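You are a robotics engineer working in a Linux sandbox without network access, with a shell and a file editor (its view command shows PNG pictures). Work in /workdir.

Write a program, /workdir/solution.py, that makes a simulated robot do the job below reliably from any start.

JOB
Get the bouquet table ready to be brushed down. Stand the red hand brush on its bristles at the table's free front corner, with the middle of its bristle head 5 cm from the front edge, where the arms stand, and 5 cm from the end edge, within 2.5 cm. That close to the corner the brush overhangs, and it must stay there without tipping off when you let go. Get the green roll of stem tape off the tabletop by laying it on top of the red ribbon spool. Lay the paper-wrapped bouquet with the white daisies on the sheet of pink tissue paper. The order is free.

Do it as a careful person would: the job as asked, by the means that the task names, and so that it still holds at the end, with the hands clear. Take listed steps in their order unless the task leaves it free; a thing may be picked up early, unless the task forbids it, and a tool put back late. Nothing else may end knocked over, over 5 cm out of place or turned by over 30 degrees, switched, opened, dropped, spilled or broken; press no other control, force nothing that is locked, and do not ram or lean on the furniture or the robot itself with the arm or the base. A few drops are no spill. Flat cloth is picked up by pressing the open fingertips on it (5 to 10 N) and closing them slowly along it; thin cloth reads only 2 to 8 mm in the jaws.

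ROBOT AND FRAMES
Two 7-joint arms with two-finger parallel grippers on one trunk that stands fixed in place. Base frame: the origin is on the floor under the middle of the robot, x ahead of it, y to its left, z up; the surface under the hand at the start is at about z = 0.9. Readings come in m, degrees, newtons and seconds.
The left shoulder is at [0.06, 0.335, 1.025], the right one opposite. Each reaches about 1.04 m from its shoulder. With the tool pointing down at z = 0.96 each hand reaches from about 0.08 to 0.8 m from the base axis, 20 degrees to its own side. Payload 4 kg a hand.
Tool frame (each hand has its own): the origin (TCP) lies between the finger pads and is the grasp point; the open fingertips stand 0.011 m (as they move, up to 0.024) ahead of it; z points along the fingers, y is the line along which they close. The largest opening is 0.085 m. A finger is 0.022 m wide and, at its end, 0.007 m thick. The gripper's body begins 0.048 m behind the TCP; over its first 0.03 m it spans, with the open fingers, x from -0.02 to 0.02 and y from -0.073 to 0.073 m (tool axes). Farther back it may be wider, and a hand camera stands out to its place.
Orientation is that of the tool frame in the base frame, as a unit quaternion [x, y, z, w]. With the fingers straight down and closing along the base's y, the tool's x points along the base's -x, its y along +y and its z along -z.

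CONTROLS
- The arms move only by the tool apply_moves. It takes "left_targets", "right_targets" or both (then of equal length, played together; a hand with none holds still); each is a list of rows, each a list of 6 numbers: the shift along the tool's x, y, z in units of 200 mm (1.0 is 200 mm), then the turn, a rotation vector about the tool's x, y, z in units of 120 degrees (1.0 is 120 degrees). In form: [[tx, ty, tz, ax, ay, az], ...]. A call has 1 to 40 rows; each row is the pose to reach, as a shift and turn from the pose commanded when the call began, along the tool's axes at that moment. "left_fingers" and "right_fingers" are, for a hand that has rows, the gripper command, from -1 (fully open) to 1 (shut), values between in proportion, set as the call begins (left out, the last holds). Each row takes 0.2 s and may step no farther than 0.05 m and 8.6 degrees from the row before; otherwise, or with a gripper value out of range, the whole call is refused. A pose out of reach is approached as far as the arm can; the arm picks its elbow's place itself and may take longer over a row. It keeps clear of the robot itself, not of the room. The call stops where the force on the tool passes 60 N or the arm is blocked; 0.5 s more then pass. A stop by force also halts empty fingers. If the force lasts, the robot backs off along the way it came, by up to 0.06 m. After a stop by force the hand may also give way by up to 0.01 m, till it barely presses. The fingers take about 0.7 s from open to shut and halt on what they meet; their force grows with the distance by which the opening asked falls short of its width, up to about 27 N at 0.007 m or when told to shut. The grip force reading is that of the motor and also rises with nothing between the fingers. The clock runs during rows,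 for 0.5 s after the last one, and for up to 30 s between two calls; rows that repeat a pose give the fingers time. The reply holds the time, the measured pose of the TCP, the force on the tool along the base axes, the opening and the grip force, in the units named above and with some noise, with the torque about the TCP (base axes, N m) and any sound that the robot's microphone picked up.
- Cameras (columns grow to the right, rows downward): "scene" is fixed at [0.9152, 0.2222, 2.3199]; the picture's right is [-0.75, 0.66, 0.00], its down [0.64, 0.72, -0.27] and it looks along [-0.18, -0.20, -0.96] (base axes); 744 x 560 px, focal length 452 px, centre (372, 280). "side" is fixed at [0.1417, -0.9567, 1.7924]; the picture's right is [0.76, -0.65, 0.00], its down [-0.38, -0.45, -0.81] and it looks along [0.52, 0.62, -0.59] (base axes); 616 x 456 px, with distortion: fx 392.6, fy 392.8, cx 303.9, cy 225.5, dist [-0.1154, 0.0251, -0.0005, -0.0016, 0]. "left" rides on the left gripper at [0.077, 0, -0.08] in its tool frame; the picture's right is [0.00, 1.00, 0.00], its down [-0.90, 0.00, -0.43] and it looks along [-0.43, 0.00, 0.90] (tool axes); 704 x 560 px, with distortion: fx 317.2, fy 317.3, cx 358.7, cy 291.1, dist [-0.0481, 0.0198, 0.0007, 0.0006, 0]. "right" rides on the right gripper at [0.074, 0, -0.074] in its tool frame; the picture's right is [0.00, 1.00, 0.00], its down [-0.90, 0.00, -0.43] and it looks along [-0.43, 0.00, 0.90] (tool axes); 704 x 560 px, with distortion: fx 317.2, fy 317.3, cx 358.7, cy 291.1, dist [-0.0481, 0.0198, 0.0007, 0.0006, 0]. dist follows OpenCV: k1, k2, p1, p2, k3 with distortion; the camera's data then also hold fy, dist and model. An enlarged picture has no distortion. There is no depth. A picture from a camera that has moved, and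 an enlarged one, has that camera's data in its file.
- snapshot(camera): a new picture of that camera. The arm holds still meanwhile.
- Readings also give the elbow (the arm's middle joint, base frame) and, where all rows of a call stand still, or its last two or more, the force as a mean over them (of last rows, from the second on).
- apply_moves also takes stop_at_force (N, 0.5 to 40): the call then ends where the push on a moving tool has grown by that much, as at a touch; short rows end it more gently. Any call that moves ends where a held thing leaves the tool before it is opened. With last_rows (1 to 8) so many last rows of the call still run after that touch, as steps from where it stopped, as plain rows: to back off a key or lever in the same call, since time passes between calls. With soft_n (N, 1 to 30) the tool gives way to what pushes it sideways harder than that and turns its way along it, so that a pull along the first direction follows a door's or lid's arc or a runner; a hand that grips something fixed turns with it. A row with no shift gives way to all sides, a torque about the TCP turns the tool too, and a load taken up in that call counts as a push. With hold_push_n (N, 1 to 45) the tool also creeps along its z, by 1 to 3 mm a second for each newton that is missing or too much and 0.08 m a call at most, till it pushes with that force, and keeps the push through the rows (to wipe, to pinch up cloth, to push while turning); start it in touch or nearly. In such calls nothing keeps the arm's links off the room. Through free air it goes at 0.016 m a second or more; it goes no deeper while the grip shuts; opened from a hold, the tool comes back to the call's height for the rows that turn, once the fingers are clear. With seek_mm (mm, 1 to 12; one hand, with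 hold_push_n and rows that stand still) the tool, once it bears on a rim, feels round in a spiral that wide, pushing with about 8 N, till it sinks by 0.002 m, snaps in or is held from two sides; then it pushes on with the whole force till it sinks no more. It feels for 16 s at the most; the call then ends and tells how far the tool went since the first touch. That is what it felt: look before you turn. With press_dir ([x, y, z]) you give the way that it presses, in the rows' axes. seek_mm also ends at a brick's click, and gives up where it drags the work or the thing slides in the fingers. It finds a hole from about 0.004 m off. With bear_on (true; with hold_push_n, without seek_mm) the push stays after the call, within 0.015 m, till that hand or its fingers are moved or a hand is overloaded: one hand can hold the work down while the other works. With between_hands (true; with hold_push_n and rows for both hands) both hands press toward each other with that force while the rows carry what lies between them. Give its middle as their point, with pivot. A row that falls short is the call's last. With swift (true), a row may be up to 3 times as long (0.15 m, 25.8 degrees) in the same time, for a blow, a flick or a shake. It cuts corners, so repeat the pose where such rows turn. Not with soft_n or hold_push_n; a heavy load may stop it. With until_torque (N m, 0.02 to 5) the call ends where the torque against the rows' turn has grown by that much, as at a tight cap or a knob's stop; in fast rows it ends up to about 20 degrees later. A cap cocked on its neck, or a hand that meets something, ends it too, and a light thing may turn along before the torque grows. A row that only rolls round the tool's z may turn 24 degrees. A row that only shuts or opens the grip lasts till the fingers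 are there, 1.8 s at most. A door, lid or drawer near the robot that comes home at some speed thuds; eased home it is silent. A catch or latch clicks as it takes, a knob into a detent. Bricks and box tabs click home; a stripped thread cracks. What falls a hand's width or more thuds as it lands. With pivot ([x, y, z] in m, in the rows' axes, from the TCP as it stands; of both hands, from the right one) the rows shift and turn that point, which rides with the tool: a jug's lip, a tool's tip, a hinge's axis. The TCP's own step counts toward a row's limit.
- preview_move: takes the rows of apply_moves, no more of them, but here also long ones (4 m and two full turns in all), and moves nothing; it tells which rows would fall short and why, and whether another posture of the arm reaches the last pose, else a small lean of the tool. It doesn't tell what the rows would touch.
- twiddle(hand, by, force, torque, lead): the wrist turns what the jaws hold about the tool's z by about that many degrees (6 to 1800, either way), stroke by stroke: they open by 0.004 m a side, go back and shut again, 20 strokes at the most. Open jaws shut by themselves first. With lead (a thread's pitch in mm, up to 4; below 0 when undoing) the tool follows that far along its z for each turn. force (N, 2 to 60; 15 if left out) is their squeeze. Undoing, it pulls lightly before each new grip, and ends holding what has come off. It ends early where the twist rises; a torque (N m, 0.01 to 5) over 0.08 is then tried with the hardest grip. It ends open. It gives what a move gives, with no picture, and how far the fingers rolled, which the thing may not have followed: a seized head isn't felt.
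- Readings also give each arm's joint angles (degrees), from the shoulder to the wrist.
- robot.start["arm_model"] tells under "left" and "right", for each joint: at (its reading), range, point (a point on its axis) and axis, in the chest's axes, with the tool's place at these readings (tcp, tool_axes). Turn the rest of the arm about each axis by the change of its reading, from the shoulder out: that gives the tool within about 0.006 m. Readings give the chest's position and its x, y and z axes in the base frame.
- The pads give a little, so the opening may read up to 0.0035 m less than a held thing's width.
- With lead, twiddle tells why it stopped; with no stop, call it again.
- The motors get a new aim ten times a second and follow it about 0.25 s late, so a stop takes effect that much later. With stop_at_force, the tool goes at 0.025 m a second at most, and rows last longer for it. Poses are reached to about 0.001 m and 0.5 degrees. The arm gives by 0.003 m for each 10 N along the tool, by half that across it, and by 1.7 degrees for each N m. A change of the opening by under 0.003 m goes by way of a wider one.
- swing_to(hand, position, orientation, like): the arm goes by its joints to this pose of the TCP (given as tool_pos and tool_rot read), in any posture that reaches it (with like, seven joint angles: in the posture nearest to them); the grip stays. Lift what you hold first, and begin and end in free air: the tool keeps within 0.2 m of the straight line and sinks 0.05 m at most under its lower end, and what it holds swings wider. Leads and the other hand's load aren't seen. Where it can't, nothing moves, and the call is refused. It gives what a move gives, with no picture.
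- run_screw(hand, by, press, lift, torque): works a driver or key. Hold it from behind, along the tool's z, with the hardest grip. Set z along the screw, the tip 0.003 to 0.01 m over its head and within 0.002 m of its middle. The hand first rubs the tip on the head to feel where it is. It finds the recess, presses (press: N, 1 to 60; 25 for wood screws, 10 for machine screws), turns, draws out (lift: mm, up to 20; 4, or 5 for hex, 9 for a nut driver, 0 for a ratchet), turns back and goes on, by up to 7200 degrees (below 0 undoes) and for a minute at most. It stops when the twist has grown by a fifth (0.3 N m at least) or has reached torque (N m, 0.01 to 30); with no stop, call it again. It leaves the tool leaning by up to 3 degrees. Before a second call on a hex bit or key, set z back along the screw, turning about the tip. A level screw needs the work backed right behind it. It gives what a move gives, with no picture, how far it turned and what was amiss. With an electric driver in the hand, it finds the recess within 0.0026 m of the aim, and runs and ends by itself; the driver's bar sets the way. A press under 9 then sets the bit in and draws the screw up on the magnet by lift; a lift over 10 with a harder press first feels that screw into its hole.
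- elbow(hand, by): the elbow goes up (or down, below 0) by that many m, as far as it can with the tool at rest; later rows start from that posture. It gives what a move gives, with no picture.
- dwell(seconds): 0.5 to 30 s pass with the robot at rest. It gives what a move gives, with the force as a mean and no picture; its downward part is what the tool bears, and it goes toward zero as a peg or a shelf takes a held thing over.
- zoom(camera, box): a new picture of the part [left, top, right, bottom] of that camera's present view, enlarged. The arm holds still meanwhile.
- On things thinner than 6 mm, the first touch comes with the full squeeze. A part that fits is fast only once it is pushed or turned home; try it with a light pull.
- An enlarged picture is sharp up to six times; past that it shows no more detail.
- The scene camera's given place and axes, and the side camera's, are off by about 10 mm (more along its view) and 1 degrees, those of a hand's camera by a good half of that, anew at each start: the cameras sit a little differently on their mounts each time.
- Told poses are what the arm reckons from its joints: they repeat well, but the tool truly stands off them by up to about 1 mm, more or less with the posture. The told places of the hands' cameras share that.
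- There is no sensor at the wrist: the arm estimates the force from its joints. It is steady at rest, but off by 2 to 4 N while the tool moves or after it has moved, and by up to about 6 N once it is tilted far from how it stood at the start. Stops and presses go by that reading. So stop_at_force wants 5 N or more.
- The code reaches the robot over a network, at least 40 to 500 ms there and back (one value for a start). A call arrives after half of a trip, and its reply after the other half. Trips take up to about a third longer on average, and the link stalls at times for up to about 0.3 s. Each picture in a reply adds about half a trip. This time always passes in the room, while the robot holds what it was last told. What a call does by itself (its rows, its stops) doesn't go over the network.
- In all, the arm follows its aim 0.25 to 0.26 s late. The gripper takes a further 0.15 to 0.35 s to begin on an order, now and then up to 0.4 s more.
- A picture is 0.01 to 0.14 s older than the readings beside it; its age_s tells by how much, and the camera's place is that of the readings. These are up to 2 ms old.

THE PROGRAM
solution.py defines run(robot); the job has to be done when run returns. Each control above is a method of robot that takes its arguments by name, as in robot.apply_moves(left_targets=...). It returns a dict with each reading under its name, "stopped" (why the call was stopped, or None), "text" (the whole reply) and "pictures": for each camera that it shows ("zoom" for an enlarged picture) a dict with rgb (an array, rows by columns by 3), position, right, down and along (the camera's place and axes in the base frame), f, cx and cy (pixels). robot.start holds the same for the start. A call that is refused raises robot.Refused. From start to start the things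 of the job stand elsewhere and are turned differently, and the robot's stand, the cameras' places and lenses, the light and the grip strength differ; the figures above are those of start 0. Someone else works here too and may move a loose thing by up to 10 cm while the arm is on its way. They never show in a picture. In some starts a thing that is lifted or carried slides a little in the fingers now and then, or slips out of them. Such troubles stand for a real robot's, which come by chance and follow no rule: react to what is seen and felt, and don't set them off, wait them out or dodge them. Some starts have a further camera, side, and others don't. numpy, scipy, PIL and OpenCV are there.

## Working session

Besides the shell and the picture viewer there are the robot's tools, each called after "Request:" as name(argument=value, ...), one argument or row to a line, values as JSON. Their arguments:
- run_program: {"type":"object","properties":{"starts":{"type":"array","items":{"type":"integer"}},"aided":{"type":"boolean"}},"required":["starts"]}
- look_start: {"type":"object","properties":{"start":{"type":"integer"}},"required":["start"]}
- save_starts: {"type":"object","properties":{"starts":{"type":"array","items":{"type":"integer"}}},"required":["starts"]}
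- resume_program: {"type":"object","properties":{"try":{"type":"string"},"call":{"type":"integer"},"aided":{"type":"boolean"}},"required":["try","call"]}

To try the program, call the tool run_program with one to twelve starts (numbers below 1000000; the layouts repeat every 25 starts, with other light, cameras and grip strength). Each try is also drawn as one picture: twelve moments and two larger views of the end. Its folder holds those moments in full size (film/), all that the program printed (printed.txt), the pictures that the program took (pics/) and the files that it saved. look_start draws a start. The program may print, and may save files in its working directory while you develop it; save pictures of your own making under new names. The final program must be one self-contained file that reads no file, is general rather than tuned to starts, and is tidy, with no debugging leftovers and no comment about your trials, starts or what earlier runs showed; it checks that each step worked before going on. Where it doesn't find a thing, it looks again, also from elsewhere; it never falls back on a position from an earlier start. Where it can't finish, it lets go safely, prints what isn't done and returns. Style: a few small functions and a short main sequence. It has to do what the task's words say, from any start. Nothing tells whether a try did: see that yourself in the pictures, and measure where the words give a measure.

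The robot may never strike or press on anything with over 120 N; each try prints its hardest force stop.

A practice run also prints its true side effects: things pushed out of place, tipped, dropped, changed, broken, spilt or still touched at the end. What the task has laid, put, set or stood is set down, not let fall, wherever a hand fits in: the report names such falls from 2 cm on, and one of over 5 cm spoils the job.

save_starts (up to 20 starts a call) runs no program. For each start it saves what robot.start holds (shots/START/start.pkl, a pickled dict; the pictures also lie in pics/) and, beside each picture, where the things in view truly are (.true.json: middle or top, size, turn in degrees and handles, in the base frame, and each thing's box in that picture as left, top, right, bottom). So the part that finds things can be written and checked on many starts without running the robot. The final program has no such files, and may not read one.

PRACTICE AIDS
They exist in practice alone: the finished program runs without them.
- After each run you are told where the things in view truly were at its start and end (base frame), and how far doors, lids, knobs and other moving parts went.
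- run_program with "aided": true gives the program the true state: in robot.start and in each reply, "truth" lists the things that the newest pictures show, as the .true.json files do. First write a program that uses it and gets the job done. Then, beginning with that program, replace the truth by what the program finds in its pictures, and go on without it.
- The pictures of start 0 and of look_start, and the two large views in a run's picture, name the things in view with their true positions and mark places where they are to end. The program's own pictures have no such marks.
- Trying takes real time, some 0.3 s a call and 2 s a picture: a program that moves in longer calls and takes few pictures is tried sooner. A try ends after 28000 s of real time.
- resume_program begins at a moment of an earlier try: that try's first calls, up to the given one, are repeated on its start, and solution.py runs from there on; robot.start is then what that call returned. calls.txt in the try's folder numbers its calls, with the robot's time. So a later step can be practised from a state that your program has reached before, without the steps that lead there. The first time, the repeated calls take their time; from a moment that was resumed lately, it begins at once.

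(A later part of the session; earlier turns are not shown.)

```bash
cd /workdir && ls . src dev runs && cat src/a_head.py src/a_things.py src/b_cam.py
```

```text
.:
__pycache__
dev
pics
runs
shots
solution.py
src
start0

dev:
blooms.pkl
build.sh
cache
cal.py
cal2.py
chk.py
col.py
e1.py
e2.py
e3.py
fing.py
fitb.py
ik.py
lib0.py
meas.py
montage.py
pnp.pkl
spy.py
tb.py
tflat.py
tri.py
util.py

runs:
002_start3
003_start3
004_start3
005_start0
005_start5
005_start8
005_start9

src:
a_head.py
a_things.py
b_cam.py
c_find.py
d_bouq.py
e_arm.py
"""Clear the bouquet table: brush to the corner, tape on the spool, bouquet on the tissue."""
from dataclasses import dataclass

import cv2
import numpy as np
from scipy import ndimage
from scipy.optimize import least_squares
from scipy.spatial.transform import Rotation

TABLE_Z = 0.9
UP = np.array([0.0, 0.0, 1.0])
FULL_OPENING = 0.085

# Outline of an open finger pad as the hand camera sees it: line segments in the tool frame.
PAD_OUTLINE = np.array([
    [[0.0110, 0.0490, 0.0015], [0.0110, 0.0490, 0.0065]],
    [[0.0095, 0.0480, 0.0095], [0.0095, 0.0440, 0.0095]],
    [[0.0065, 0.0425, 0.0110], [-0.0065, 0.0425, 0.0110]],
    [[-0.0110, 0.0426, 0.0060], [-0.0110, 0.0426, -0.0090]],
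    [[-0.0110, 0.0426, -0.0110], [-0.0110, 0.0426, -0.0245]],
    [[-0.0107, 0.0434, -0.0262], [-0.0107, 0.0446, -0.0262]],
])
EASY_POSTURE = [0, 10, 0, 70, 0, 90, 0]
# What hides the view (tool frame): a finger's pad and links, measured from its tip, and the palm.
FINGER_HULLS = np.array([
    [[0.012, -0.001, 0.002], [-0.012, -0.001, 0.002], [0.012, 0.012, 0.002],
     [-0.012, -0.001, -0.040], [0.012, 0.016, -0.040]],
    [[-0.012, -0.001, -0.038], [0.016, 0.008, -0.034], [0.016, 0.040, -0.038],
     [0.016, 0.090, -0.075], [-0.020, -0.001, -0.070]],
])
PALM_HULL = np.array([[-0.008, 0.12, -0.016], [-0.008, -0.12, -0.016],
                      [-0.008, 0.12, -0.07], [-0.008, -0.12, -0.07]])
WOOD_TONE = np.array([0.19, 0.22, 5.1])  # the tabletop: log(R/G), log(G/B), log(R)


@dataclass
class Shape:
    """A level outline; depth(along, across) is how far a point lies inside it."""
    depth: object
    radius: float
    edge: float
    least_score: float
    turns: range = range(1)


def inside_box(along, across, first, last, half_width):
    return np.minimum(np.minimum(along - first, last - along), half_width - np.abs(across))


TAPE = Shape(lambda u, v: 0.0095 - np.abs(np.hypot(u, v) - 0.024), 0.033, 0.004, -1)
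SPOOL = Shape(lambda u, v: 0.05 - np.hypot(u, v), 0.05, 0.005, -1)
BRUSH = Shape(lambda u, v: np.maximum(inside_box(u, v, -0.078, 0.079, 0.0175),
                                      inside_box(u, v, -0.205, 0.0, 0.012)), 0.205, 0.005, -1, range(0, 360, 5))
TISSUE = Shape(lambda u, v: inside_box(u, v, -0.2, 0.2, 0.16), 0.26, 0.012, -1, range(0, 180, 5))
CORNER = Shape(lambda u, v: np.minimum(u, -v), 0.22, 0.01, -1, range(-15, 16, 5))

# The bouquet's axes: from the table under its middle, x toward the stems, z up.
# Its most telling blooms, by colour, as balls (x, y, z, radius):
BLOOMS = {
    "purple": [(-0.141, -0.056, 0.188, 0.016), (-0.172, -0.052, 0.166, 0.015),
               (-0.180, -0.066, 0.130, 0.023), (-0.130, 0.004, 0.209, 0.016),
               (-0.152, 0.003, 0.172, 0.017)],
    "pink": [(-0.140, 0.021, 0.200, 0.013), (-0.154, 0.027, 0.184, 0.010),
             (-0.155, 0.041, 0.164, 0.015), (-0.161, -0.018, 0.148, 0.013),
             (-0.170, -0.009, 0.134, 0.012), (-0.199, -0.053, 0.031, 0.012),
             (-0.203, -0.038, 0.068, 0.012), (-0.205, 0.021, 0.055, 0.008),
             (-0.211, 0.044, 0.041, 0.010)],
    "pale": [(-0.126, 0.055, 0.216, 0.020), (-0.144, 0.076, 0.181, 0.020),
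             (-0.176, 0.080, 0.161, 0.021), (-0.190, -0.008, 0.082, 0.018),
             (-0.205, -0.102, 0.121, 0.012)],
}
PAPER_GRIP = np.array([-0.0954, 0.0122, 0.2484])  # the top of the wrapping, just inside its rim
PAPER_SLOPE = 36.0
ANCHOR_BLOOM = np.array(BLOOMS["purple"][2][:3])
LEAST_BOUQUET_SCORE = 0.0


# ---------------------------------------------------------------- geometry

def unit(vector):
    vector = np.asarray(vector, float)
    return vector / np.linalg.norm(vector, axis=-1, keepdims=True)


def heading(degrees):
    """Level unit vector that points the given way."""
    return np.array([np.cos(np.radians(degrees)), np.sin(np.radians(degrees)), 0.0])


def bearing(vector):
    return float(np.degrees(np.arctan2(vector[1], vector[0])))


def wrapped(degrees):
    return (degrees + 180.0) % 360.0 - 180.0


def turn_about(axis, degrees):
    return Rotation.from_rotvec(unit(axis) * degrees, degrees=True).as_matrix()


def at_height(point, z):
    return np.array([point[0], point[1], z])


def level_distance(a, b):
    return float(np.hypot(a[0] - b[0], a[1] - b[1]))


def grid(*axes):
    """All combinations of the given values, one to a row."""
    return np.stack(np.meshgrid(*axes, indexing="ij"), axis=-1).reshape(-1, len(axes))


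def fingertip_lead(opening):
    """How far the fingertips stand ahead of the TCP; they swing forward on their links as they shut."""
    return float(np.sqrt(0.057 ** 2 - (opening / 2 - 0.0055) ** 2) - 0.0325)


def tool_axes(fingers, camera_side):
    """Tool orientation from the way the fingers point and the side the camera is on."""
    z = unit(fingers)
    x = unit(camera_side - z * np.dot(camera_side, z))
    return np.column_stack([x, np.cross(z, x), z])


# ---------------------------------------------------------------- cameras

class View:
    """A picture with its camera model; `mount` is the camera's offset from its told place."""

    def __init__(self, picture, mount=np.zeros(6)):
        told_axes = np.array([picture["right"], picture["down"], picture["along"]], float)
        self.eye = np.asarray(picture["position"], float) + mount[:3] @ told_axes
        self.axes = Rotation.from_rotvec(mount[3:]).as_matrix() @ told_axes
        self.focal = np.array([picture["f"], picture.get("fy", picture["f"])])
        self.centre = np.array([picture["cx"], picture["cy"]])
        self.distortion = np.array(picture.get("dist", np.zeros(5)), float)
        self.rgb = picture["rgb"]

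    def project(self, points):
        """Pixels of points in the base frame; those out of sight land off the picture."""
        local = (np.asarray(points, float) - self.eye) @ self.axes.T
        depth = np.maximum(local[..., 2], 1e-6)
        x, y = np.clip(local[..., 0] / depth, -1.5, 1.5), np.clip(local[..., 1] / depth, -1.5, 1.5)
        k1, k2, p1, p2, k3 = self.distortion
        r2 = x * x + y * y
        radial = 1 + r2 * (k1 + r2 * (k2 + r2 * k3))
        bent = np.stack([x * radial + 2 * p1 * x * y + p2 * (r2 + 2 * x * x),
                         y * radial + 2 * p2 * x * y + p1 * (r2 + 2 * y * y)], axis=-1)
        return bent * self.focal + self.centre


class Sight(View):
    """A hand camera's picture, sorted into colours; each is a map from 0 (not that colour) to 1."""

    def __init__(self, picture, mount, position, axes, opening):
        super().__init__(picture, mount)
        self.clear = np.ones(self.rgb.shape[:2], np.float32)
        finger = FINGER_HULLS + [0.0, opening / 2, fingertip_lead(opening)]
        for part in (*finger, *finger * [1, -1, 1], PALM_HULL):
            pixels = self.project(part @ axes.T + position).astype(np.int32)
            cv2.fillConvexPoly(self.clear, cv2.convexHull(pixels), 0.0)

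        r, g, b = cv2.split(np.log(cv2.GaussianBlur(self.rgb.astype(np.float32), (0, 0), 1.0) + 8))
        light = np.maximum(r, g)
        redness, warmth, light = self.balanced(np.dstack([r - g, g - b, light]))
        self.red = ramp(redness, 0.35, 0.7)
        self.green = ramp(redness, 0.08, -0.08) * ramp(warmth, 0.05, 0.15)
        self.white = ramp(redness + warmth, 0.3, 0.15) * ramp(light, -0.7, -0.35)
        self.wood = ramp(redness + warmth, 0.23, 0.33) * ramp(warmth, 0.08, 0.14) * (1 - self.red)
        self.tissue = ramp(redness - warmth, 0.07, 0.15) * (1 - self.red) * ramp(light, -0.7, -0.35)
        self.purple = ramp(redness, 0.3, 0.5) * ramp(-warmth - 0.5 * redness, -0.1, 0.05)
        self.pink = ramp(redness, 0.26, 0.38) * ramp(redness, 1.2, 0.95) * (1 - self.purple)
        self.pale = ramp(redness, 0.17, 0.1) * ramp(light, -1.1, -0.7)

    def balanced(self, tones):
        """Take out the camera's colour cast and exposure, judged by the tabletop where that shows."""
        some = tones[self.clear > 0][::7]
        some = some[some[:, 2] > WOOD_TONE[2] - 0.8]
        wood = WOOD_TONE
        for reach in (0.09, 0.07, 0.05):
            alike = np.linalg.norm(some[:, :2] - wood[:2], axis=1) < reach
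            if alike.sum() > 1000:
                wood = np.median(some[alike], axis=0)
        return cv2.split((tones - wood + [WOOD_TONE[0], WOOD_TONE[1], 0.0]).astype(np.float32))


def ramp(values, zero_at, one_at):
    return np.clip((values - zero_at) / (one_at - zero_at), 0.0, 1.0)


def sample(image, pixels, outside=0.0):
    rows_columns = [pixels[..., 1], pixels[..., 0]]
    return ndimage.map_coordinates(image, rows_columns, order=1, cval=outside)


def pad_outline(position, axes):
    """Points on the outlines of both open pads, and a short step along the outline from each."""
    segments = np.concatenate([PAD_OUTLINE, PAD_OUTLINE[:, ::-1] * [1, -1, 1]]) @ axes.T + position
    spans = segments[:, 1] - segments[:, 0]
    points = segments[:, :1] + np.linspace(0, 1, 6)[:, None] * spans[:, None]
    return points.reshape(-1, 3), np.repeat(unit(spans) * 1e-4, 6, axis=0)


def fit_mount(picture, position, axes):
    """Where a hand camera truly sits, from the open pads in its picture; and the share that fits."""
    points, steps = pad_outline(position, axes)
    told = View(picture)
    light = cv2.GaussianBlur(told.rgb.max(axis=2).astype(np.float32), (0, 0), 0.8)
    outward = unit(told.project(points + steps) - told.project(points))[:, ::-1] * [-1, 1]

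    across = np.arange(-0.015, 0.0151, 0.0012)
    shifts = grid(across, across, np.arange(-0.032, 0.0321, 0.002))
    pixels = told.project(points - (shifts @ told.axes)[:, None])
    inside, outside = sample(light, pixels - 4 * outward), sample(light, pixels + 4 * outward)
    contrast = np.clip(np.log((outside + 10) / (inside + 10)), -0.4, 0.4).sum(axis=1)
    mount = np.r_[shifts[contrast.argmax()], 0.0, 0.0, 0.0]

    spread = np.array([0.005, 0.005, 0.015, 0.003, 0.003, 0.006])
    for reach in (7, 4):
        scans = View(picture, mount).project(points)[:, None] \
            + np.arange(-reach, reach, 0.25)[:, None] * outward[:, None]
        profile = sample(light, scans)
        edges = scans[np.arange(len(points)), (profile[:, 6:] - profile[:, :-6]).argmax(axis=1) + 3]

        def misfit(trial):
            return ((View(picture, trial).project(points) - edges) * outward).sum(axis=1)

        mount = least_squares(lambda trial: np.r_[misfit(trial), trial / spread], mount,
                              loss="soft_l1", x_scale=spread).x
    return mount, float(np.mean(np.abs(misfit(mount)) < 1.2))
```

```bash
cd /workdir && cat src/c_find.py src/d_bouq.py src/e_arm.py
```

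```text
# ---------------------------------------------------------------- finding things

@dataclass
class Place:
    """Where a thing is: a point of it, the way it points and how well it matched the picture."""
    point: np.ndarray
    turn: float = 0.0
    score: float = 0.0

    def at(self, offsets):
        """Points given in the thing's own axes, in the base frame."""
        return self.point + np.asarray(offsets, float) @ turn_about(UP, self.turn).T


def best_match(sight, colour, shape, z, turns, middle, half_span, cell):
    """Slide a level outline over a top view of one colour and return where it fits best."""
    ticks = np.arange(-half_span, half_span, cell)
    ground = grid(middle[0] + ticks, middle[1] + ticks, [z]).reshape(len(ticks), len(ticks), 3)
    pixels = sight.project(ground).astype(np.float32)
    clear = cv2.remap(sight.clear, pixels, None, cv2.INTER_LINEAR)
    top = cv2.remap(colour, pixels, None, cv2.INTER_LINEAR) * clear

    half = int((shape.radius + 3 * shape.edge) / cell)
    x, y = np.mgrid[-half:half + 1, -half:half + 1] * cell
    best = Place(at_height(middle, z), score=-1.0)
    for turn in turns:
        c, s, _ = heading(turn)
        depth = shape.depth(c * x + s * y, c * y - s * x) / shape.edge
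        weight = (depth * np.exp(-depth ** 2 / 2)).astype(np.float32)
        score = 0.0
        for side, evidence in ((np.maximum(weight, 0), 2 * top - clear), (np.maximum(-weight, 0), clear - 2 * top)):
            side /= side.sum()
            agrees, seen = (cv2.filter2D(m, -1, side, borderType=cv2.BORDER_CONSTANT) for m in (evidence, clear))
            score = score + 0.5 * agrees / np.maximum(seen, 0.6)
        peak = np.unravel_index(score.argmax(), score.shape)
        if score[peak] > best.score:
            best = Place(ground[peak], float(wrapped(turn)), float(score[peak]))
    return best


def find_shape(sight, colour, shape, z):
    """A level shape of one colour at height z, searched coarsely and then finely; None if it isn't there."""
    cell = 0.8 * shape.edge
    half_span = min(0.7, 0.1 + shape.radius + 1.3 * (sight.eye[2] - z))
    rough = best_match(sight, colour, shape, z, shape.turns, sight.eye, half_span, cell)
    turns = rough.turn + np.arange(-3.0, 3.1) if len(shape.turns) > 1 else shape.turns
    place = best_match(sight, colour, shape, z, turns, rough.point, shape.radius + 6 * shape.edge, cell / 4)
    return place if place.score >= shape.least_score else None


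def bloom_probes(toward_camera):
    """For each colour, points on its blooms and points just beside them, in the bouquet's axes."""
    across = unit(np.cross(toward_camera, UP + [0.01, 0.0, 0.0]))
    circle = np.array([heading(a)[:2] for a in range(0, 360, 45)]) @ [across, np.cross(toward_camera, across)]
    for colour, balls in BLOOMS.items():
        balls = np.array(balls)[:, None]
        on, beside = (balls[..., :3] + balls[..., 3:] * pattern
                      for pattern in (np.r_[0.35 * circle[::2], 0.8 * circle], 1.3 * circle))
        yield colour, on.reshape(-1, 3), beside.reshape(-1, 3)


def bouquet_fits(sight, anchors, turn):
    """How well the blooms match for each of these places of the anchor bloom, at one turn."""
    rotation = turn_about(UP, turn)
    toward_camera = unit(sight.eye - anchors.mean(axis=0)) @ rotation
    fits = []
    for colour, *probes in bloom_probes(toward_camera):
        shares = []
        for points in probes:
            pixels = sight.project(anchors[:, None] + (points - ANCHOR_BLOOM) @ rotation.T)
            clear = sample(sight.clear, pixels)
            shares.append((sample(getattr(sight, colour), pixels) * clear).mean(axis=1)
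                          / np.maximum(clear.mean(axis=1), 0.4))
        fits.append(np.maximum(shares[0] - 0.35 * shares[1], 0.02) / 0.7)
    return np.prod(fits, axis=0) ** (1 / len(fits))


def find_bouquet(sight):
    """The wrapped bouquet lying on the table, by the pattern of its blooms; None if it isn't there."""
    ticks = np.arange(-1.0, 1.0, 0.008)
    anchors = grid(sight.eye[0] + ticks, sight.eye[1] + ticks, [TABLE_Z + ANCHOR_BLOOM[2]])
    anchors = anchors[sample(sight.purple * sight.clear, sight.project(anchors)) > 0.5]
    if not len(anchors):
        return None
    turns = np.arange(-180.0, 180.0, 8.0)
    for step in (0.004, 0.002, 0.001, 0.0):
        fits = np.array([bouquet_fits(sight, anchors, turn) for turn in turns])
        which_turn, which_anchor = np.unravel_index(fits.argmax(), fits.shape)
        turn, anchor = turns[which_turn], anchors[which_anchor]
        near = np.arange(-4, 5) * step
        turns, anchors = turn + 750 * near, anchor + grid(near, near, [0.0])
    place = Place(anchor - turn_about(UP, turn) @ ANCHOR_BLOOM, float(wrapped(turn)), float(fits.max()))
    return place if place.score >= LEAST_BOUQUET_SCORE else None


# ---------------------------------------------------------------- arms

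class Trouble(Exception):
    """A step did not go as planned."""


class Arm:
    """One arm with its gripper and hand camera, driven in the base frame."""

    def __init__(self, robot, side):
        self.robot, self.side = robot, side
        self.reading = robot.start
        self.mount, self.mount_fit = np.zeros(6), 0.0
        picture = robot.start["pictures"][side]
        told = View(picture)
        self.camera_offset = self.axes.T @ (told.eye - self.position)
        self.calibrate(picture)

    @property
    def position(self):
        return np.array(self.reading[f"{self.side}_tool_pos"], float)

    @property
    def axes(self):
        return Rotation.from_quat(self.reading[f"{self.side}_tool_rot"]).as_matrix()

    @property
    def width(self):
        return self.reading[f"{self.side}_grip_width"]

    def calibrate(self, picture):
        if self.mount_fit < 0.85 and self.width > FULL_OPENING - 0.001:
            mount, fit = fit_mount(picture, self.position, self.axes)
            if fit > max(self.mount_fit, 0.5):
                self.mount, self.mount_fit = mount, fit

    def look(self):
        picture = self.robot.snapshot(camera=self.side)["pictures"][self.side]
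        self.calibrate(picture)
        return View(picture, self.mount)

    def rows(self, poses):
        """Poses in the base frame as rows of apply_moves."""
        here, axes = self.position, self.axes
        return [np.r_[axes.T @ (position - here) / 0.2,
                      Rotation.from_matrix(axes.T @ turned).as_rotvec(degrees=True) / 120].tolist()
                for position, turned in poses]

    def follow(self, poses, **options):
        """Play the poses one to a row; False where the robot stopped short of the end."""
        for first in range(0, len(poses), 40):
            options[f"{self.side}_targets"] = self.rows(poses[first:first + 40])
            self.reading = self.robot.apply_moves(**options)
            if self.reading["stopped"]:
                return False
        return True

    def move(self, position, axes=None, speed=0.15, **options):
        """Go in a straight line, easing in and out; False where the robot stopped on the way."""
        here, start = self.position, self.axes
        turn = Rotation.from_matrix(start.T @ (start if axes is None else axes)).as_rotvec()
        count = int(max(np.linalg.norm(position - here) / (0.2 * speed),
                        np.degrees(np.linalg.norm(turn)) / 5.4)) + 1
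        return self.follow([(here + s * (position - here), start @ Rotation.from_rotvec(s * turn).as_matrix())
                            for s in eased(count)], **options)

    def swing(self, position, axes):
        """Go through free air to a pose, in a posture with the elbow up and the wrist mid-range."""
        self.reading = self.robot.swing_to(hand=self.side, position=position.tolist(), like=EASY_POSTURE,
                                           orientation=Rotation.from_matrix(axes).as_quat().tolist())

    def set_opening(self, width):
        order = {f"{self.side}_targets": [[0.0] * 6] * 2,
                 f"{self.side}_fingers": float(1 - 2 * width / FULL_OPENING)}
        self.reading = self.robot.apply_moves(**order)

    def viewpoint(self, eye, target):
        """Tool pose that has the camera at `eye`, with `target` amid the clear part of its picture."""
        axes = tool_axes(target - eye, at_height(target - eye, 0.0))
        axes = turn_about(axes[:, 1], 9) @ axes
        return eye - axes @ self.camera_offset, axes


def eased(count):
    s = np.arange(1, count + 1) / count
    return s * s * (3 - 2 * s)
```

```bash
cd /workdir && cat dev/e3.py dev/spy.py dev/build.sh dev/util.py dev/tflat.py dev/tb.py
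```

```text
def run(robot):
    L,R=Arm(robot,'left'),Arm(robot,'right')
    def T(n): return [t for k,t in robot.truth.items() if n in k][0]
    def C(n): return np.array(T(n)['centre'])
    def survey():
        L.move(*L.viewpoint(np.array([.37,.42,1.42]),np.array([.40,.42,.9]))); L.look()
    L.swing(*L.viewpoint(np.array([.37,.42,1.42]),np.array([.40,.42,.9]))); L.look()
    corner=C('table')+[-.425,.914,.45]
    robot.preview_move(left_targets=L.rows([(np.array([.15,.33,.92]),tool_axes(-UP,heading(0)))]))
    robot.preview_move(left_targets=L.rows([(np.array([.35,.33,.92]),tool_axes(-UP,heading(0)))]))
    for k in range(3):
        d=heading(T('brush')['yaw']); g=at_height(C('brush')+0.025*d,0.97); A=tool_axes(-UP,d)
        L.move(g+0.13*UP,A); L.look()
        d=heading(T('brush')['yaw']); g=at_height(C('brush')+0.025*d,0.97); A=tool_axes(-UP,d)
        L.set_opening(0.06)
        L.move(g+0.045*UP,A); L.look()
        d=heading(T('brush')['yaw']); g=at_height(C('brush')+0.025*d,0.97); A=tool_axes(-UP,d)
        L.move(g+0.045*UP,A)
        L.move(g,A,speed=0.025,stop_at_force=8); L.set_opening(0)
        L.move(g+0.02*UP,A,speed=.03)
        d=heading(110); A=tool_axes(-UP,d); goal=at_height(corner+[.05,-.05,0]-0.042*d,0.97)
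        ok=L.move(goal+0.02*UP,A,speed=0.07); L.look()
        if ok: L.move(goal-0.005*UP,A,speed=0.012,stop_at_force=7)
        L.set_opening(0.06); L.move(L.position+0.13*UP); L.set_opening(.085); L.look()
        survey()
        if ok: break
    for k in range(3):
        A=tool_axes(-UP,heading(0))
        L.move(at_height(C('stem tape'),1.02),A); L.look()
        L.move(at_height(C('stem tape'),0.95),A,speed=.08); L.look()
        L.move(at_height(C('stem tape'),0.92),A,speed=0.025,stop_at_force=8); L.set_opening(0)
        ok=L.move(at_height(L.position,1.01),A,speed=.08) and L.width>.05
        ok=ok and L.move(at_height(C('spool'),1.01)-0.06*A[:,0],A,speed=.1); L.look()
        ok=ok and L.move(at_height(C('spool'),.975),A,speed=.08); L.look()
        ok and L.move(at_height(C('spool'),.955),A,speed=0.012,stop_at_force=7)
        L.set_opening(.085); L.move(L.position+0.1*UP); L.look()
        survey()
        if ok: break
    R.swing(*R.viewpoint(np.array([.45,-.45,1.45]),np.array([.8,-.48,1.0]))); R.look()
    def G(c,th,back=0,up=0):
        z=heading(th)*.809-UP*.588
        return at_height(c,.9)+turn_about(UP,th)@[-0.0954,0.0122,0.2484]-back*z+up*UP,tool_axes(z,heading(th-90))
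    def B(): return C('daisy'),T('daisy')['yaw']+90
    for k in range(3):
        R.set_opening(0.028)
        R.move(*G(*B(),0.14)); R.look()
        R.move(*G(*B(),0.07)); R.look()
        c,th=B()
        R.move(*G(c,th),speed=0.025,stop_at_force=8); R.set_opening(0); R.look()
        ok=R.move(*G(c,th,0,0.025),speed=0.03)
        goal=C('tissue')+[0,0.035,0]
        ok=ok and R.follow([G(c+s*(goal-c),th+(90-th)*np.clip((s-.15)/.6,0,1),0,0.025) for s in eased(40)]); R.look()
        if k==0:
            L.move(*L.viewpoint(np.array([.40,.30,1.42]),C('tissue'))); L.look()
        ok and R.move(*G(goal,90,0,-0.008),speed=0.012,stop_at_force=7)
        R.set_opening(0.028); R.look()
        R.move(R.position-0.14*R.axes[:,2],speed=0.06); R.look()
        if ok: break
    L.look()
    R.move(R.position+0.08*UP)
    R.move(*R.viewpoint(np.array([.35,-.4,1.48]),C('tissue')+[0,0,.1])); R.look()


import pickle as _pk
class Spy:
    def __init__(s,r):
        s.r=r; s.start=r.start; s.Refused=r.Refused; s.n=0; s.last=r.start; s.truth={}; s.log=open('log.txt','w'); s.note(r.start)
        _pk.dump(dict(r.start),open('start.pkl','wb'))
    def p(s,*a): print(*a,file=s.log,flush=True)
    def note(s,o):
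        for t in o.get('truth') or []:
            old=s.truth.get(t['name']); s.truth[t['name']]=t
            if old and (np.linalg.norm(np.subtract(old['centre'],t['centre']))>0.0015 or abs(old.get('tilt',0)-t.get('tilt',0))>0):
                s.p('      >',t['name'][-12:],t['centre'],t.get('yaw'),t.get('tilt'),t.get('foot_top_z',[0])[0])
    def __getattr__(s,name):
        f=getattr(s.r,name)
        def g(**kw):
            try: o=f(**kw)
            except s.r.Refused as e:
                s.p('REFUSED',name,e); raise
            s.n+=1
            if name=='preview_move': s.p(s.n,name,o['text'][:300].replace('\n',' | ')); return o
            if name in('snapshot','zoom'):
                s.p(s.n,name,kw['camera']); s.note(o)
                _pk.dump(dict(pictures=o['pictures'],truth=list(s.truth.values()),reading={k:v for k,v in s.last.items() if k!='pictures'}),open(f'p{s.n:03d}_{kw["camera"]}.pkl','wb')); return o
            h=kw.get('hand') or ('left' if 'left_targets' in kw else 'right'); s.last=o
            s.p(s.n,name[:5],h[0],o['time_s'],o[h+'_tool_pos'],'F',o[h+'_wrist_force'],'w',o[h+'_grip_width'],'q',[round(q) for q in o[h+'_joint angles']],(o['stopped'] or '')[:110],*[f'{k[:30]}: {str(v)[:100]}' for k,v in o.items() if k not in s.start and 'joints allow' not in k and k!='truth'])
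            s.note(o)
            return o
        return g
_run=run
def run(robot):
    global SPY
    SPY=Spy(robot)
    _run(SPY)
#!/bin/bash
# usage: build.sh files...   (solution.py = concatenation)
cd /workdir; cat "$@" > solution.py; python3 -m py_compile solution.py; date
import pickle, json, glob, sys, time, os
import numpy as np
np.set_printoptions(precision=4, suppress=True, linewidth=200)
def src(*names):
    return ''.join(open(f).read() for f in sorted(glob.glob('/workdir/src/*.py')) if not names or os.path.basename(f)[0] in names)
def truth(t,name):
    if isinstance(t,dict): t=t.get('things') or t.get('truth') or []
    for o in t:
        if name in o['name']: return o
def start(i):
    s=pickle.load(open(f'/workdir/shots/{i}/start.pkl','rb')); T=[]
    for f in glob.glob(f'/workdir/shots/{i}/pics/*.true.json'): T+=json.load(open(f))['things']
    return s,T
_MC={}
def mounts(d):
    "hand camera mounts of a run folder or a shots folder"
    f=d+'/mounts.pkl'
    if not os.path.exists(f.replace('/','_').join(['/workdir/dev/cache/',''])):
        s=pickle.load(open(d+'/start.pkl','rb'))
        m={h:fit_mount(s['pictures'][h],np.array(s[h+'_tool_pos']),Rotation.from_quat(s[h+'_tool_rot']).as_matrix())[0] for h in('left','right')}
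        pickle.dump(m,open('/workdir/dev/cache/'+f.replace('/','_'),'wb'))
    return pickle.load(open('/workdir/dev/cache/'+f.replace('/','_'),'rb'))
def frames(pattern,side,starts=False):
    "yields (name, picture, mount, reading, truth)"
    if starts:
        for d in sorted(glob.glob('shots/*'),key=lambda d:int(d[6:])):
            s,T=start(int(d[6:])); yield d,s['pictures'][side],mounts(d)[side],s,T
    for f in sorted(glob.glob(f'runs/{pattern}/p*_{side}.pkl')):
        o=pickle.load(open(f,'rb')); yield f[5:-4],o['pictures'][side],mounts(os.path.dirname(f))[side],o['reading'],o['truth']
def sight(fr,side):
    n,pic,m,rd,T=fr
    return Sight(pic,m,np.array(rd[side+'_tool_pos']),Rotation.from_quat(rd[side+'_tool_rot']).as_matrix(),rd[side+'_grip_width'])
exec(open('dev/util.py').read()); exec(src('a','b','c'))
for S in (TAPE,SPOOL,BRUSH,TISSUE,CORNER): S.least_score=-1
for fr in frames(sys.argv[1],'left',len(sys.argv)>2):
    n,T=fr[0],fr[4]; s=sight(fr,'left'); t0=time.time()
    C=lambda k:np.array(truth(T,k)['centre']); o=f'{n[-16:-5] if "_" in n else n} z{fr[3]["left_tool_pos"][2]:.2f}'
    b=truth(T,'brush')
    for k,S,col,z,tp,ty in (('B',BRUSH,s.red,b['centre'][2]+.023,C('brush')+.063*heading(b['yaw']),b['yaw']),('T',TAPE,s.green,C('stem tape')[2]+.004,C('stem tape'),None),('S',SPOOL,s.white,.94,C('spool'),None),('C',CORNER,np.maximum(s.wood,s.tissue),.9,C('table')+[-.425,.91,0],0),('P',TISSUE,s.tissue,.9,C('tissue'),90)):
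        p=find_shape(s,col,S,z); e=(p.point-tp)[:2]*1000
        o+=f' |{k} {p.score:.2f} '+(f'{e[0]:.0f},{e[1]:.0f}'+(f',{wrapped(p.turn-ty):.0f}' if ty is not None else '') if abs(e).max()<30 else 'X')
    print(o)
print(time.time()-t0)
exec(open('dev/util.py').read()); exec(src('a','b','c','d'))
LEAST_BOUQUET_SCORE=0
last=None
for fr in frames(sys.argv[1],'right',len(sys.argv)>2):
    n,T=fr[0],fr[4]; s=sight(fr,'right'); t0=time.time(); t=truth(T,'daisy')
    tp=Place(at_height(t['centre'],.9),t['yaw']+90); p=find_bouquet(s)
    if n.split('/')[0]!=last: print(); last=n.split('/')[0]; print(last,end=': ')
    print(n.split('/')[1],'None' if p is None else '%.2f %.0f,%.0f,%.0f'%(p.score,*((p.at(PAPER_GRIP)-tp.at(PAPER_GRIP))@turn_about(UP,tp.turn)*1000)[:2],wrapped(p.turn-tp.turn)),end=' | ')
print(time.time()-t0)
```

View /workdir/start0/pics/000_scene.png

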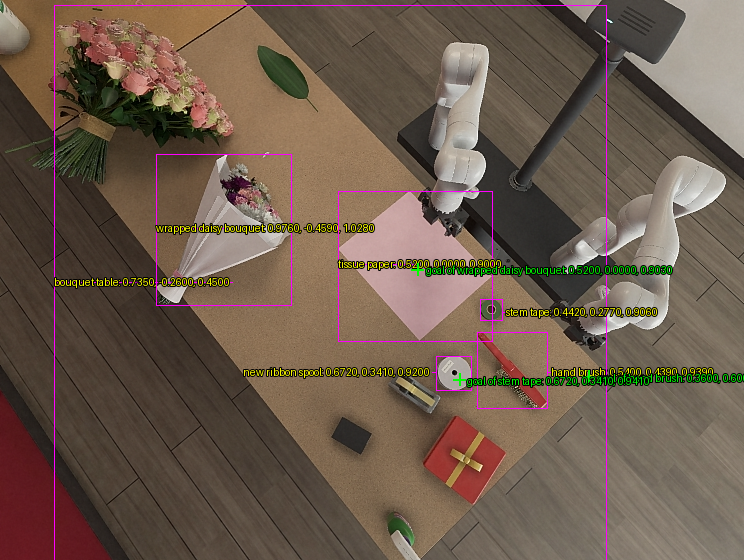

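```bash
cd /workdir && ls runs/005_start8 && cat runs/005_start8/log.txt | cut -c1-200
```

```text
calls.txt
film
film.png
log.txt
p002_left.pkl
p006_left.pkl
p009_left.pkl
p015_left.pkl
p019_left.pkl
p021_left.pkl
p023_left.pkl
p026_left.pkl
p032_left.pkl
p037_left.pkl
p039_left.pkl
p041_left.pkl
p043_left.pkl
p048_left.pkl
p050_left.pkl
p054_left.pkl
p056_left.pkl
p058_right.pkl
p061_right.pkl
p063_right.pkl
p066_right.pkl
p069_right.pkl
p071_left.pkl
p074_right.pkl
p076_right.pkl
p077_left.pkl
p080_right.pkl
pics
printed.txt
solution.py
start.pkl
1 swing l 10.3 [0.3119, 0.4208, 1.3262] F [-1.1, 0.7, 1.5] w 0.0851 q [-3, -7, 18, 60, -2, 115, 19] 
2 snapshot left
3 preview_move left hand would fall short: row 1 (row 1: the arm would meet the robot's body; short by 0.048 m and 1.0 degrees; no clear posture reaches the last pose from here; it does with the tool 
4 preview_move every row is in reach
5 apply l 15.6 [0.3902, 0.4145, 1.1003] F [-0.8, 0.0, -0.5] w 0.0851 q [-7, 4, 8, 93, 0, 84, -75] 
6 snapshot left
7 apply l 18.1 [0.3903, 0.4145, 1.1005] F [-0.6, -0.1, -0.6] w 0.0605 q [-7, 4, 8, 93, 0, 84, -75]  left_mean force: [-0.46, 0.08, -0.55] right_mean force: [-0.67, 0.32, 2.14]
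8 apply l 19.4 [0.3903, 0.414, 1.0147] F [-0.2, 1.6, 1.0] w 0.0605 q [-7, 7, 8, 106, -1, 68, -74] 
9 snapshot left
10 apply l 20.6 [0.3904, 0.4141, 1.0152] F [-0.9, 1.1, 0.9] w 0.0605 q [-7, 6, 8, 106, -1, 68, -74] 
11 apply l 23.6 [0.3895, 0.4131, 0.9703] F [-0.5, 2.1, 0.9] w 0.0605 q [-8, 10, 8, 111, -2, 60, -73] 
12 apply l 25.8 [0.3894, 0.4131, 0.9705] F [-0.8, 2.0, 0.6] w 0.0361 q [-8, 10, 8, 111, -2, 60, -73]  left_mean force: [-0.63, 2.03, 0.53] right_mean force: [-0.66, 0.68, 0.46]
      > hand brush [0.39, 0.389, 0.939] 90.0 1 0.9
13 apply l 27.4 [0.3903, 0.4146, 0.9897] F [0.1, -0.1, -1.6] w 0.0361 q [-8, 8, 8, 109, -2, 63, -73] 
      > hand brush [0.391, 0.391, 0.958] 90.0 1 0.919
14 apply l 30.0 [0.2841, 0.4782, 0.9891] F [-0.3, 0.7, 1.3] w 0.0 q [-17, -2, 17, 120, 0, 62, -69] stopped in row 10 (left hand): the held thing left the tool; the commanded pose is now the measured o
      > hand brush [0.364, 0.408, 0.939] 94.0 0 0.9
15 snapshot left
16 apply l 32.4 [0.2843, 0.478, 0.9891] F [-0.7, 0.3, 1.3] w 0.0599 q [-17, -2, 17, 120, 0, 62, -69]  left_mean force: [-0.7, 0.29, 1.21] right_mean force: [-1.51, 1.06, -2.2]
17 apply l 34.1 [0.2844, 0.4782, 1.1194] F [0.1, -0.2, -0.1] w 0.0605 q [-16, -7, 15, 99, 1, 87, -71] 
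18 apply l 35.8 [0.2844, 0.4782, 1.1192] F [-0.4, -0.4, 0.1] w 0.0851 q [-16, -7, 15, 99, 1, 87, -71]  left_mean force: [-0.38, -0.27, 0.1] right_mean force: [-1.66, 1.77, -0.99]
19 snapshot left
20 apply l 41.3 [0.312, 0.4197, 1.3265] F [-0.6, 0.3, 0.3] w 0.0851 q [1, -8, 20, 61, -2, 115, 18] 
21 snapshot left
22 apply l 46.3 [0.3627, 0.4338, 1.0999] F [0.7, 0.5, 1.3] w 0.0851 q [-8, 0, 11, 96, 0, 83, -75] 
23 snapshot left
24 apply l 48.8 [0.3626, 0.4337, 1.1001] F [1.3, 0.1, 1.8] w 0.0605 q [-8, 0, 11, 96, 0, 83, -75]  left_mean force: [1.27, 0.11, 1.65] right_mean force: [0.33, 1.35, 0.24]
25 apply l 50.1 [0.3622, 0.4327, 1.0143] F [-0.5, -1.7, 0.6] w 0.0599 q [-8, 4, 12, 109, -1, 68, -74] 
26 snapshot left
27 apply l 51.4 [0.3622, 0.4328, 1.0158] F [-0.4, -1.3, 0.2] w 0.0605 q [-8, 4, 12, 109, -1, 68, -74] 
28 apply l 54.4 [0.3628, 0.433, 0.9697] F [-0.4, 0.8, 0.4] w 0.0599 q [-9, 6, 12, 115, -2, 58, -72] 
29 apply l 56.6 [0.3626, 0.4329, 0.9699] F [-0.6, 1.3, 0.1] w 0.0361 q [-9, 6, 12, 115, -2, 58, -72]  left_mean force: [-0.57, 1.28, 0.36] right_mean force: [-0.9, 0.46, 0.21]
30 apply l 58.1 [0.3626, 0.4333, 0.9904] F [-0.5, 0.6, -3.5] w 0.0361 q [-8, 5, 12, 112, -1, 63, -74] 
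      > hand brush [0.365, 0.409, 0.959] 94.0 0 0.92
31 apply l 61.3 [0.2238, 0.514, 0.9897] F [0.1, -0.3, -2.3] w 0.0361 q [-22, -6, 25, 123, 3, 62, -65] 
      > hand brush [0.233, 0.492, 0.959] 110.0 0 0.92
32 snapshot left
33 apply l 64.5 [0.2249, 0.5148, 0.97] F [0.0, 1.3, -2.7] w 0.0361 q [-22, -4, 25, 125, 2, 58, -64] stopped in row 11 (left hand): the force on the tool changed by as much as was asked; the commanded 
      > hand brush [0.234, 0.492, 0.939] 110.0 0 0.9
34 apply l 66.0 [0.225, 0.5147, 0.9701] F [0.9, 1.0, 0.2] w 0.0605 q [-22, -4, 25, 125, 2, 58, -64]  left_mean force: [0.58, 1.09, -0.59] right_mean force: [-0.31, 0.3, -0.73]
35 apply l 67.8 [0.2247, 0.5151, 1.1] F [-0.2, -0.3, -0.1] w 0.0605 q [-21, -10, 22, 105, 4, 85, -67] 
36 apply l 69.3 [0.2246, 0.5152, 1.0998] F [-0.5, 0.1, 0.0] w 0.0851 q [-21, -10, 22, 105, 4, 85, -67]  left_mean force: [-0.41, 0.1, 0.09] right_mean force: [-1.25, -0.48, -0.94]
37 snapshot left
38 apply l 75.0 [0.3126, 0.4203, 1.3264] F [-1.9, 0.7, -1.7] w 0.0851 q [4, -8, 22, 60, -1, 115, 17] 
39 snapshot left
40 apply l 78.8 [0.2226, 0.2778, 1.0192] F [-0.1, -0.4, 1.8] w 0.0851 q [9, -18, -6, 126, -2, 72, -14] 
41 snapshot left
42 apply l 81.2 [0.2221, 0.2784, 0.9499] F [0.0, 1.9, -0.4] w 0.0851 q [9, -12, -6, 136, -2, 56, -14] 
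      > stem tape [0.243, 0.226, 0.907] -155.0 0 0.9
43 snapshot left
      > stem tape [0.249, 0.211, 0.906] -155.0 0 0.9
44 apply l 86.5 [0.2485, 0.211, 0.9197] F [-0.1, 2.9, -0.9] w 0.0851 q [15, 0, -17, 134, 0, 46, -32] 
45 apply l 88.5 [0.2493, 0.2107, 0.9206] F [-0.2, 2.5, -0.3] w 0.0652 q [15, 0, -17, 134, 0, 47, -32]  left_mean force: [-0.05, 2.5, -0.56] right_mean force: [-0.93, -0.03, 0.06]
46 apply l 90.5 [0.249, 0.2108, 1.0099] F [0.7, 1.9, -1.4] w 0.0652 q [14, -9, -15, 121, -2, 68, -28] 
      > stem tape [0.249, 0.211, 0.993] -153.0 0 0.986
47 apply l 93.4 [0.4447, 0.3111, 1.0096] F [-0.4, 0.0, 0.5] w 0.0652 q [1, 13, -2, 99, 0, 68, -3] 
      > stem tape [0.444, 0.311, 0.993] -153.0 0 0.986
48 snapshot left
49 apply l 95.5 [0.5035, 0.3108, 0.975] F [-0.5, -0.3, -0.7] w 0.0652 q [2, 22, -1, 92, 0, 66, -3] 
      > stem tape [0.503, 0.311, 0.958] -153.0 0 0.951
50 snapshot left
51 apply l 98.2 [0.5043, 0.3111, 0.9636] F [0.0, 0.6, 0.6] w 0.0652 q [1, 22, -1, 94, 0, 63, -3] stopped in row 8 (left hand): the force on the tool changed by as much as was asked; the commanded pose
      > stem tape [0.504, 0.311, 0.947] -152.0 0 0.94
52 apply l 99.8 [0.5044, 0.311, 0.9636] F [0.2, 0.6, 0.0] w 0.0851 q [1, 22, -1, 94, 0, 63, -3]  left_mean force: [0.1, 0.62, 0.3] right_mean force: [-1.61, 1.39, 1.06]
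53 apply l 101.3 [0.5035, 0.3105, 1.0638] F [0.0, 0.6, -1.7] w 0.0851 q [2, 18, -1, 81, 0, 80, -3] 
54 snapshot left
55 apply l 104.8 [0.3142, 0.4208, 1.3269] F [-1.0, -0.7, 0.2] w 0.0851 q [-11, -6, 11, 60, -4, 115, 21] 
56 snapshot left
57 swing r 111.8 [0.4547, -0.4496, 1.3396] F [0.1, 0.8, -0.3] w 0.0851 q [-18, -14, 8, 82, -15, 68, 22] 
58 snapshot right
59 apply r 114.2 [0.4551, -0.4496, 1.3393] F [1.1, 1.1, 0.6] w 0.0283 q [-18, -14, 8, 82, -15, 68, 22]  left_mean force: [-1.48, 0.91, 1.02] right_mean force: [0.84, 1.08, 0.29]
60 apply r 118.4 [0.6181, -0.4966, 1.2311] F [0.1, 1.4, 1.7] w 0.0283 q [-22, 5, 8, 91, -38, 41, -42] 
61 snapshot right
62 apply r 120.2 [0.674, -0.4966, 1.189] F [0.2, 0.6, 2.0] w 0.0283 q [-20, 13, 6, 90, -42, 34, -38] 
63 snapshot right
64 apply r 124.6 [0.7311, -0.4972, 1.1492] F [-2.1, 0.8, 1.0] w 0.0283 q [-18, 21, 5, 85, -43, 29, -38] 
65 apply r 127.1 [0.7307, -0.4966, 1.1479] F [-0.6, 1.1, -0.6] w 0.0081 q [-18, 21, 5, 85, -44, 29, -38]  left_mean force: [-1.27, 0.45, -0.6] right_mean force: [-1.45, 1.24, 0.83]
66 snapshot right
67 apply r 129.2 [0.7304, -0.4966, 1.1751] F [-0.9, 0.2, -6.6] w 0.0081 q [-17, 20, 7, 82, -40, 33, -42] 
      > aisy bouquet [0.827, -0.508, 1.055] -90.0 1 0.921
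68 apply r 138.7 [0.3593, -0.1098, 1.173] F [-0.5, -0.3, -2.7] w 0.0073 q [-14, 0, -8, 107, -54, 85, 17] 
      > aisy bouquet [0.374, -0.012, 1.053] -1.0 1 0.919
69 snapshot right
70 apply l 144.3 [0.4008, 0.3016, 1.3105] F [0.5, 0.8, 0.7] w 0.0851 q [-56, 20, -50, 55, -31, 117, 88] 
71 snapshot left
72 apply r 147.6 [0.3591, -0.1104, 1.15] F [-1.4, -0.2, -1.8] w 0.0073 q [-14, 1, -8, 110, -55, 82, 21] stopped in row 11 (right hand): the force on the tool changed by as much as was asked; the comma
      > aisy bouquet [0.374, -0.012, 1.031] -1.0 0 0.9
73 apply r 149.3 [0.359, -0.1103, 1.1503] F [0.0, -0.6, 1.6] w 0.0277 q [-14, 1, -8, 110, -54, 82, 20]  left_mean force: [0.35, 0.98, 0.46] right_mean force: [-1.48, -0.65, 1.07]
74 snapshot right
75 apply r 152.8 [0.3579, -0.2238, 1.232] F [-1.1, -0.4, 0.5] w 0.0277 q [-24, 2, 2, 94, -50, 107, 21] 
76 snapshot right
77 snapshot left
78 apply r 155.0 [0.3575, -0.2229, 1.3122] F [-3.2, -1.1, 1.5] w 0.0277 q [-24, 2, 2, 78, -54, 116, 8] 
79 apply r 158.8 [0.3516, -0.3676, 1.3569] F [-1.2, -0.3, 1.4] w 0.0277 q [-72, 43, -119, 49, 6, 117, 34]  right hand out of reach, appro: row 13 (row 13: joint 6 at its end (1 is at the shoulder); sh
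80 snapshot right
```

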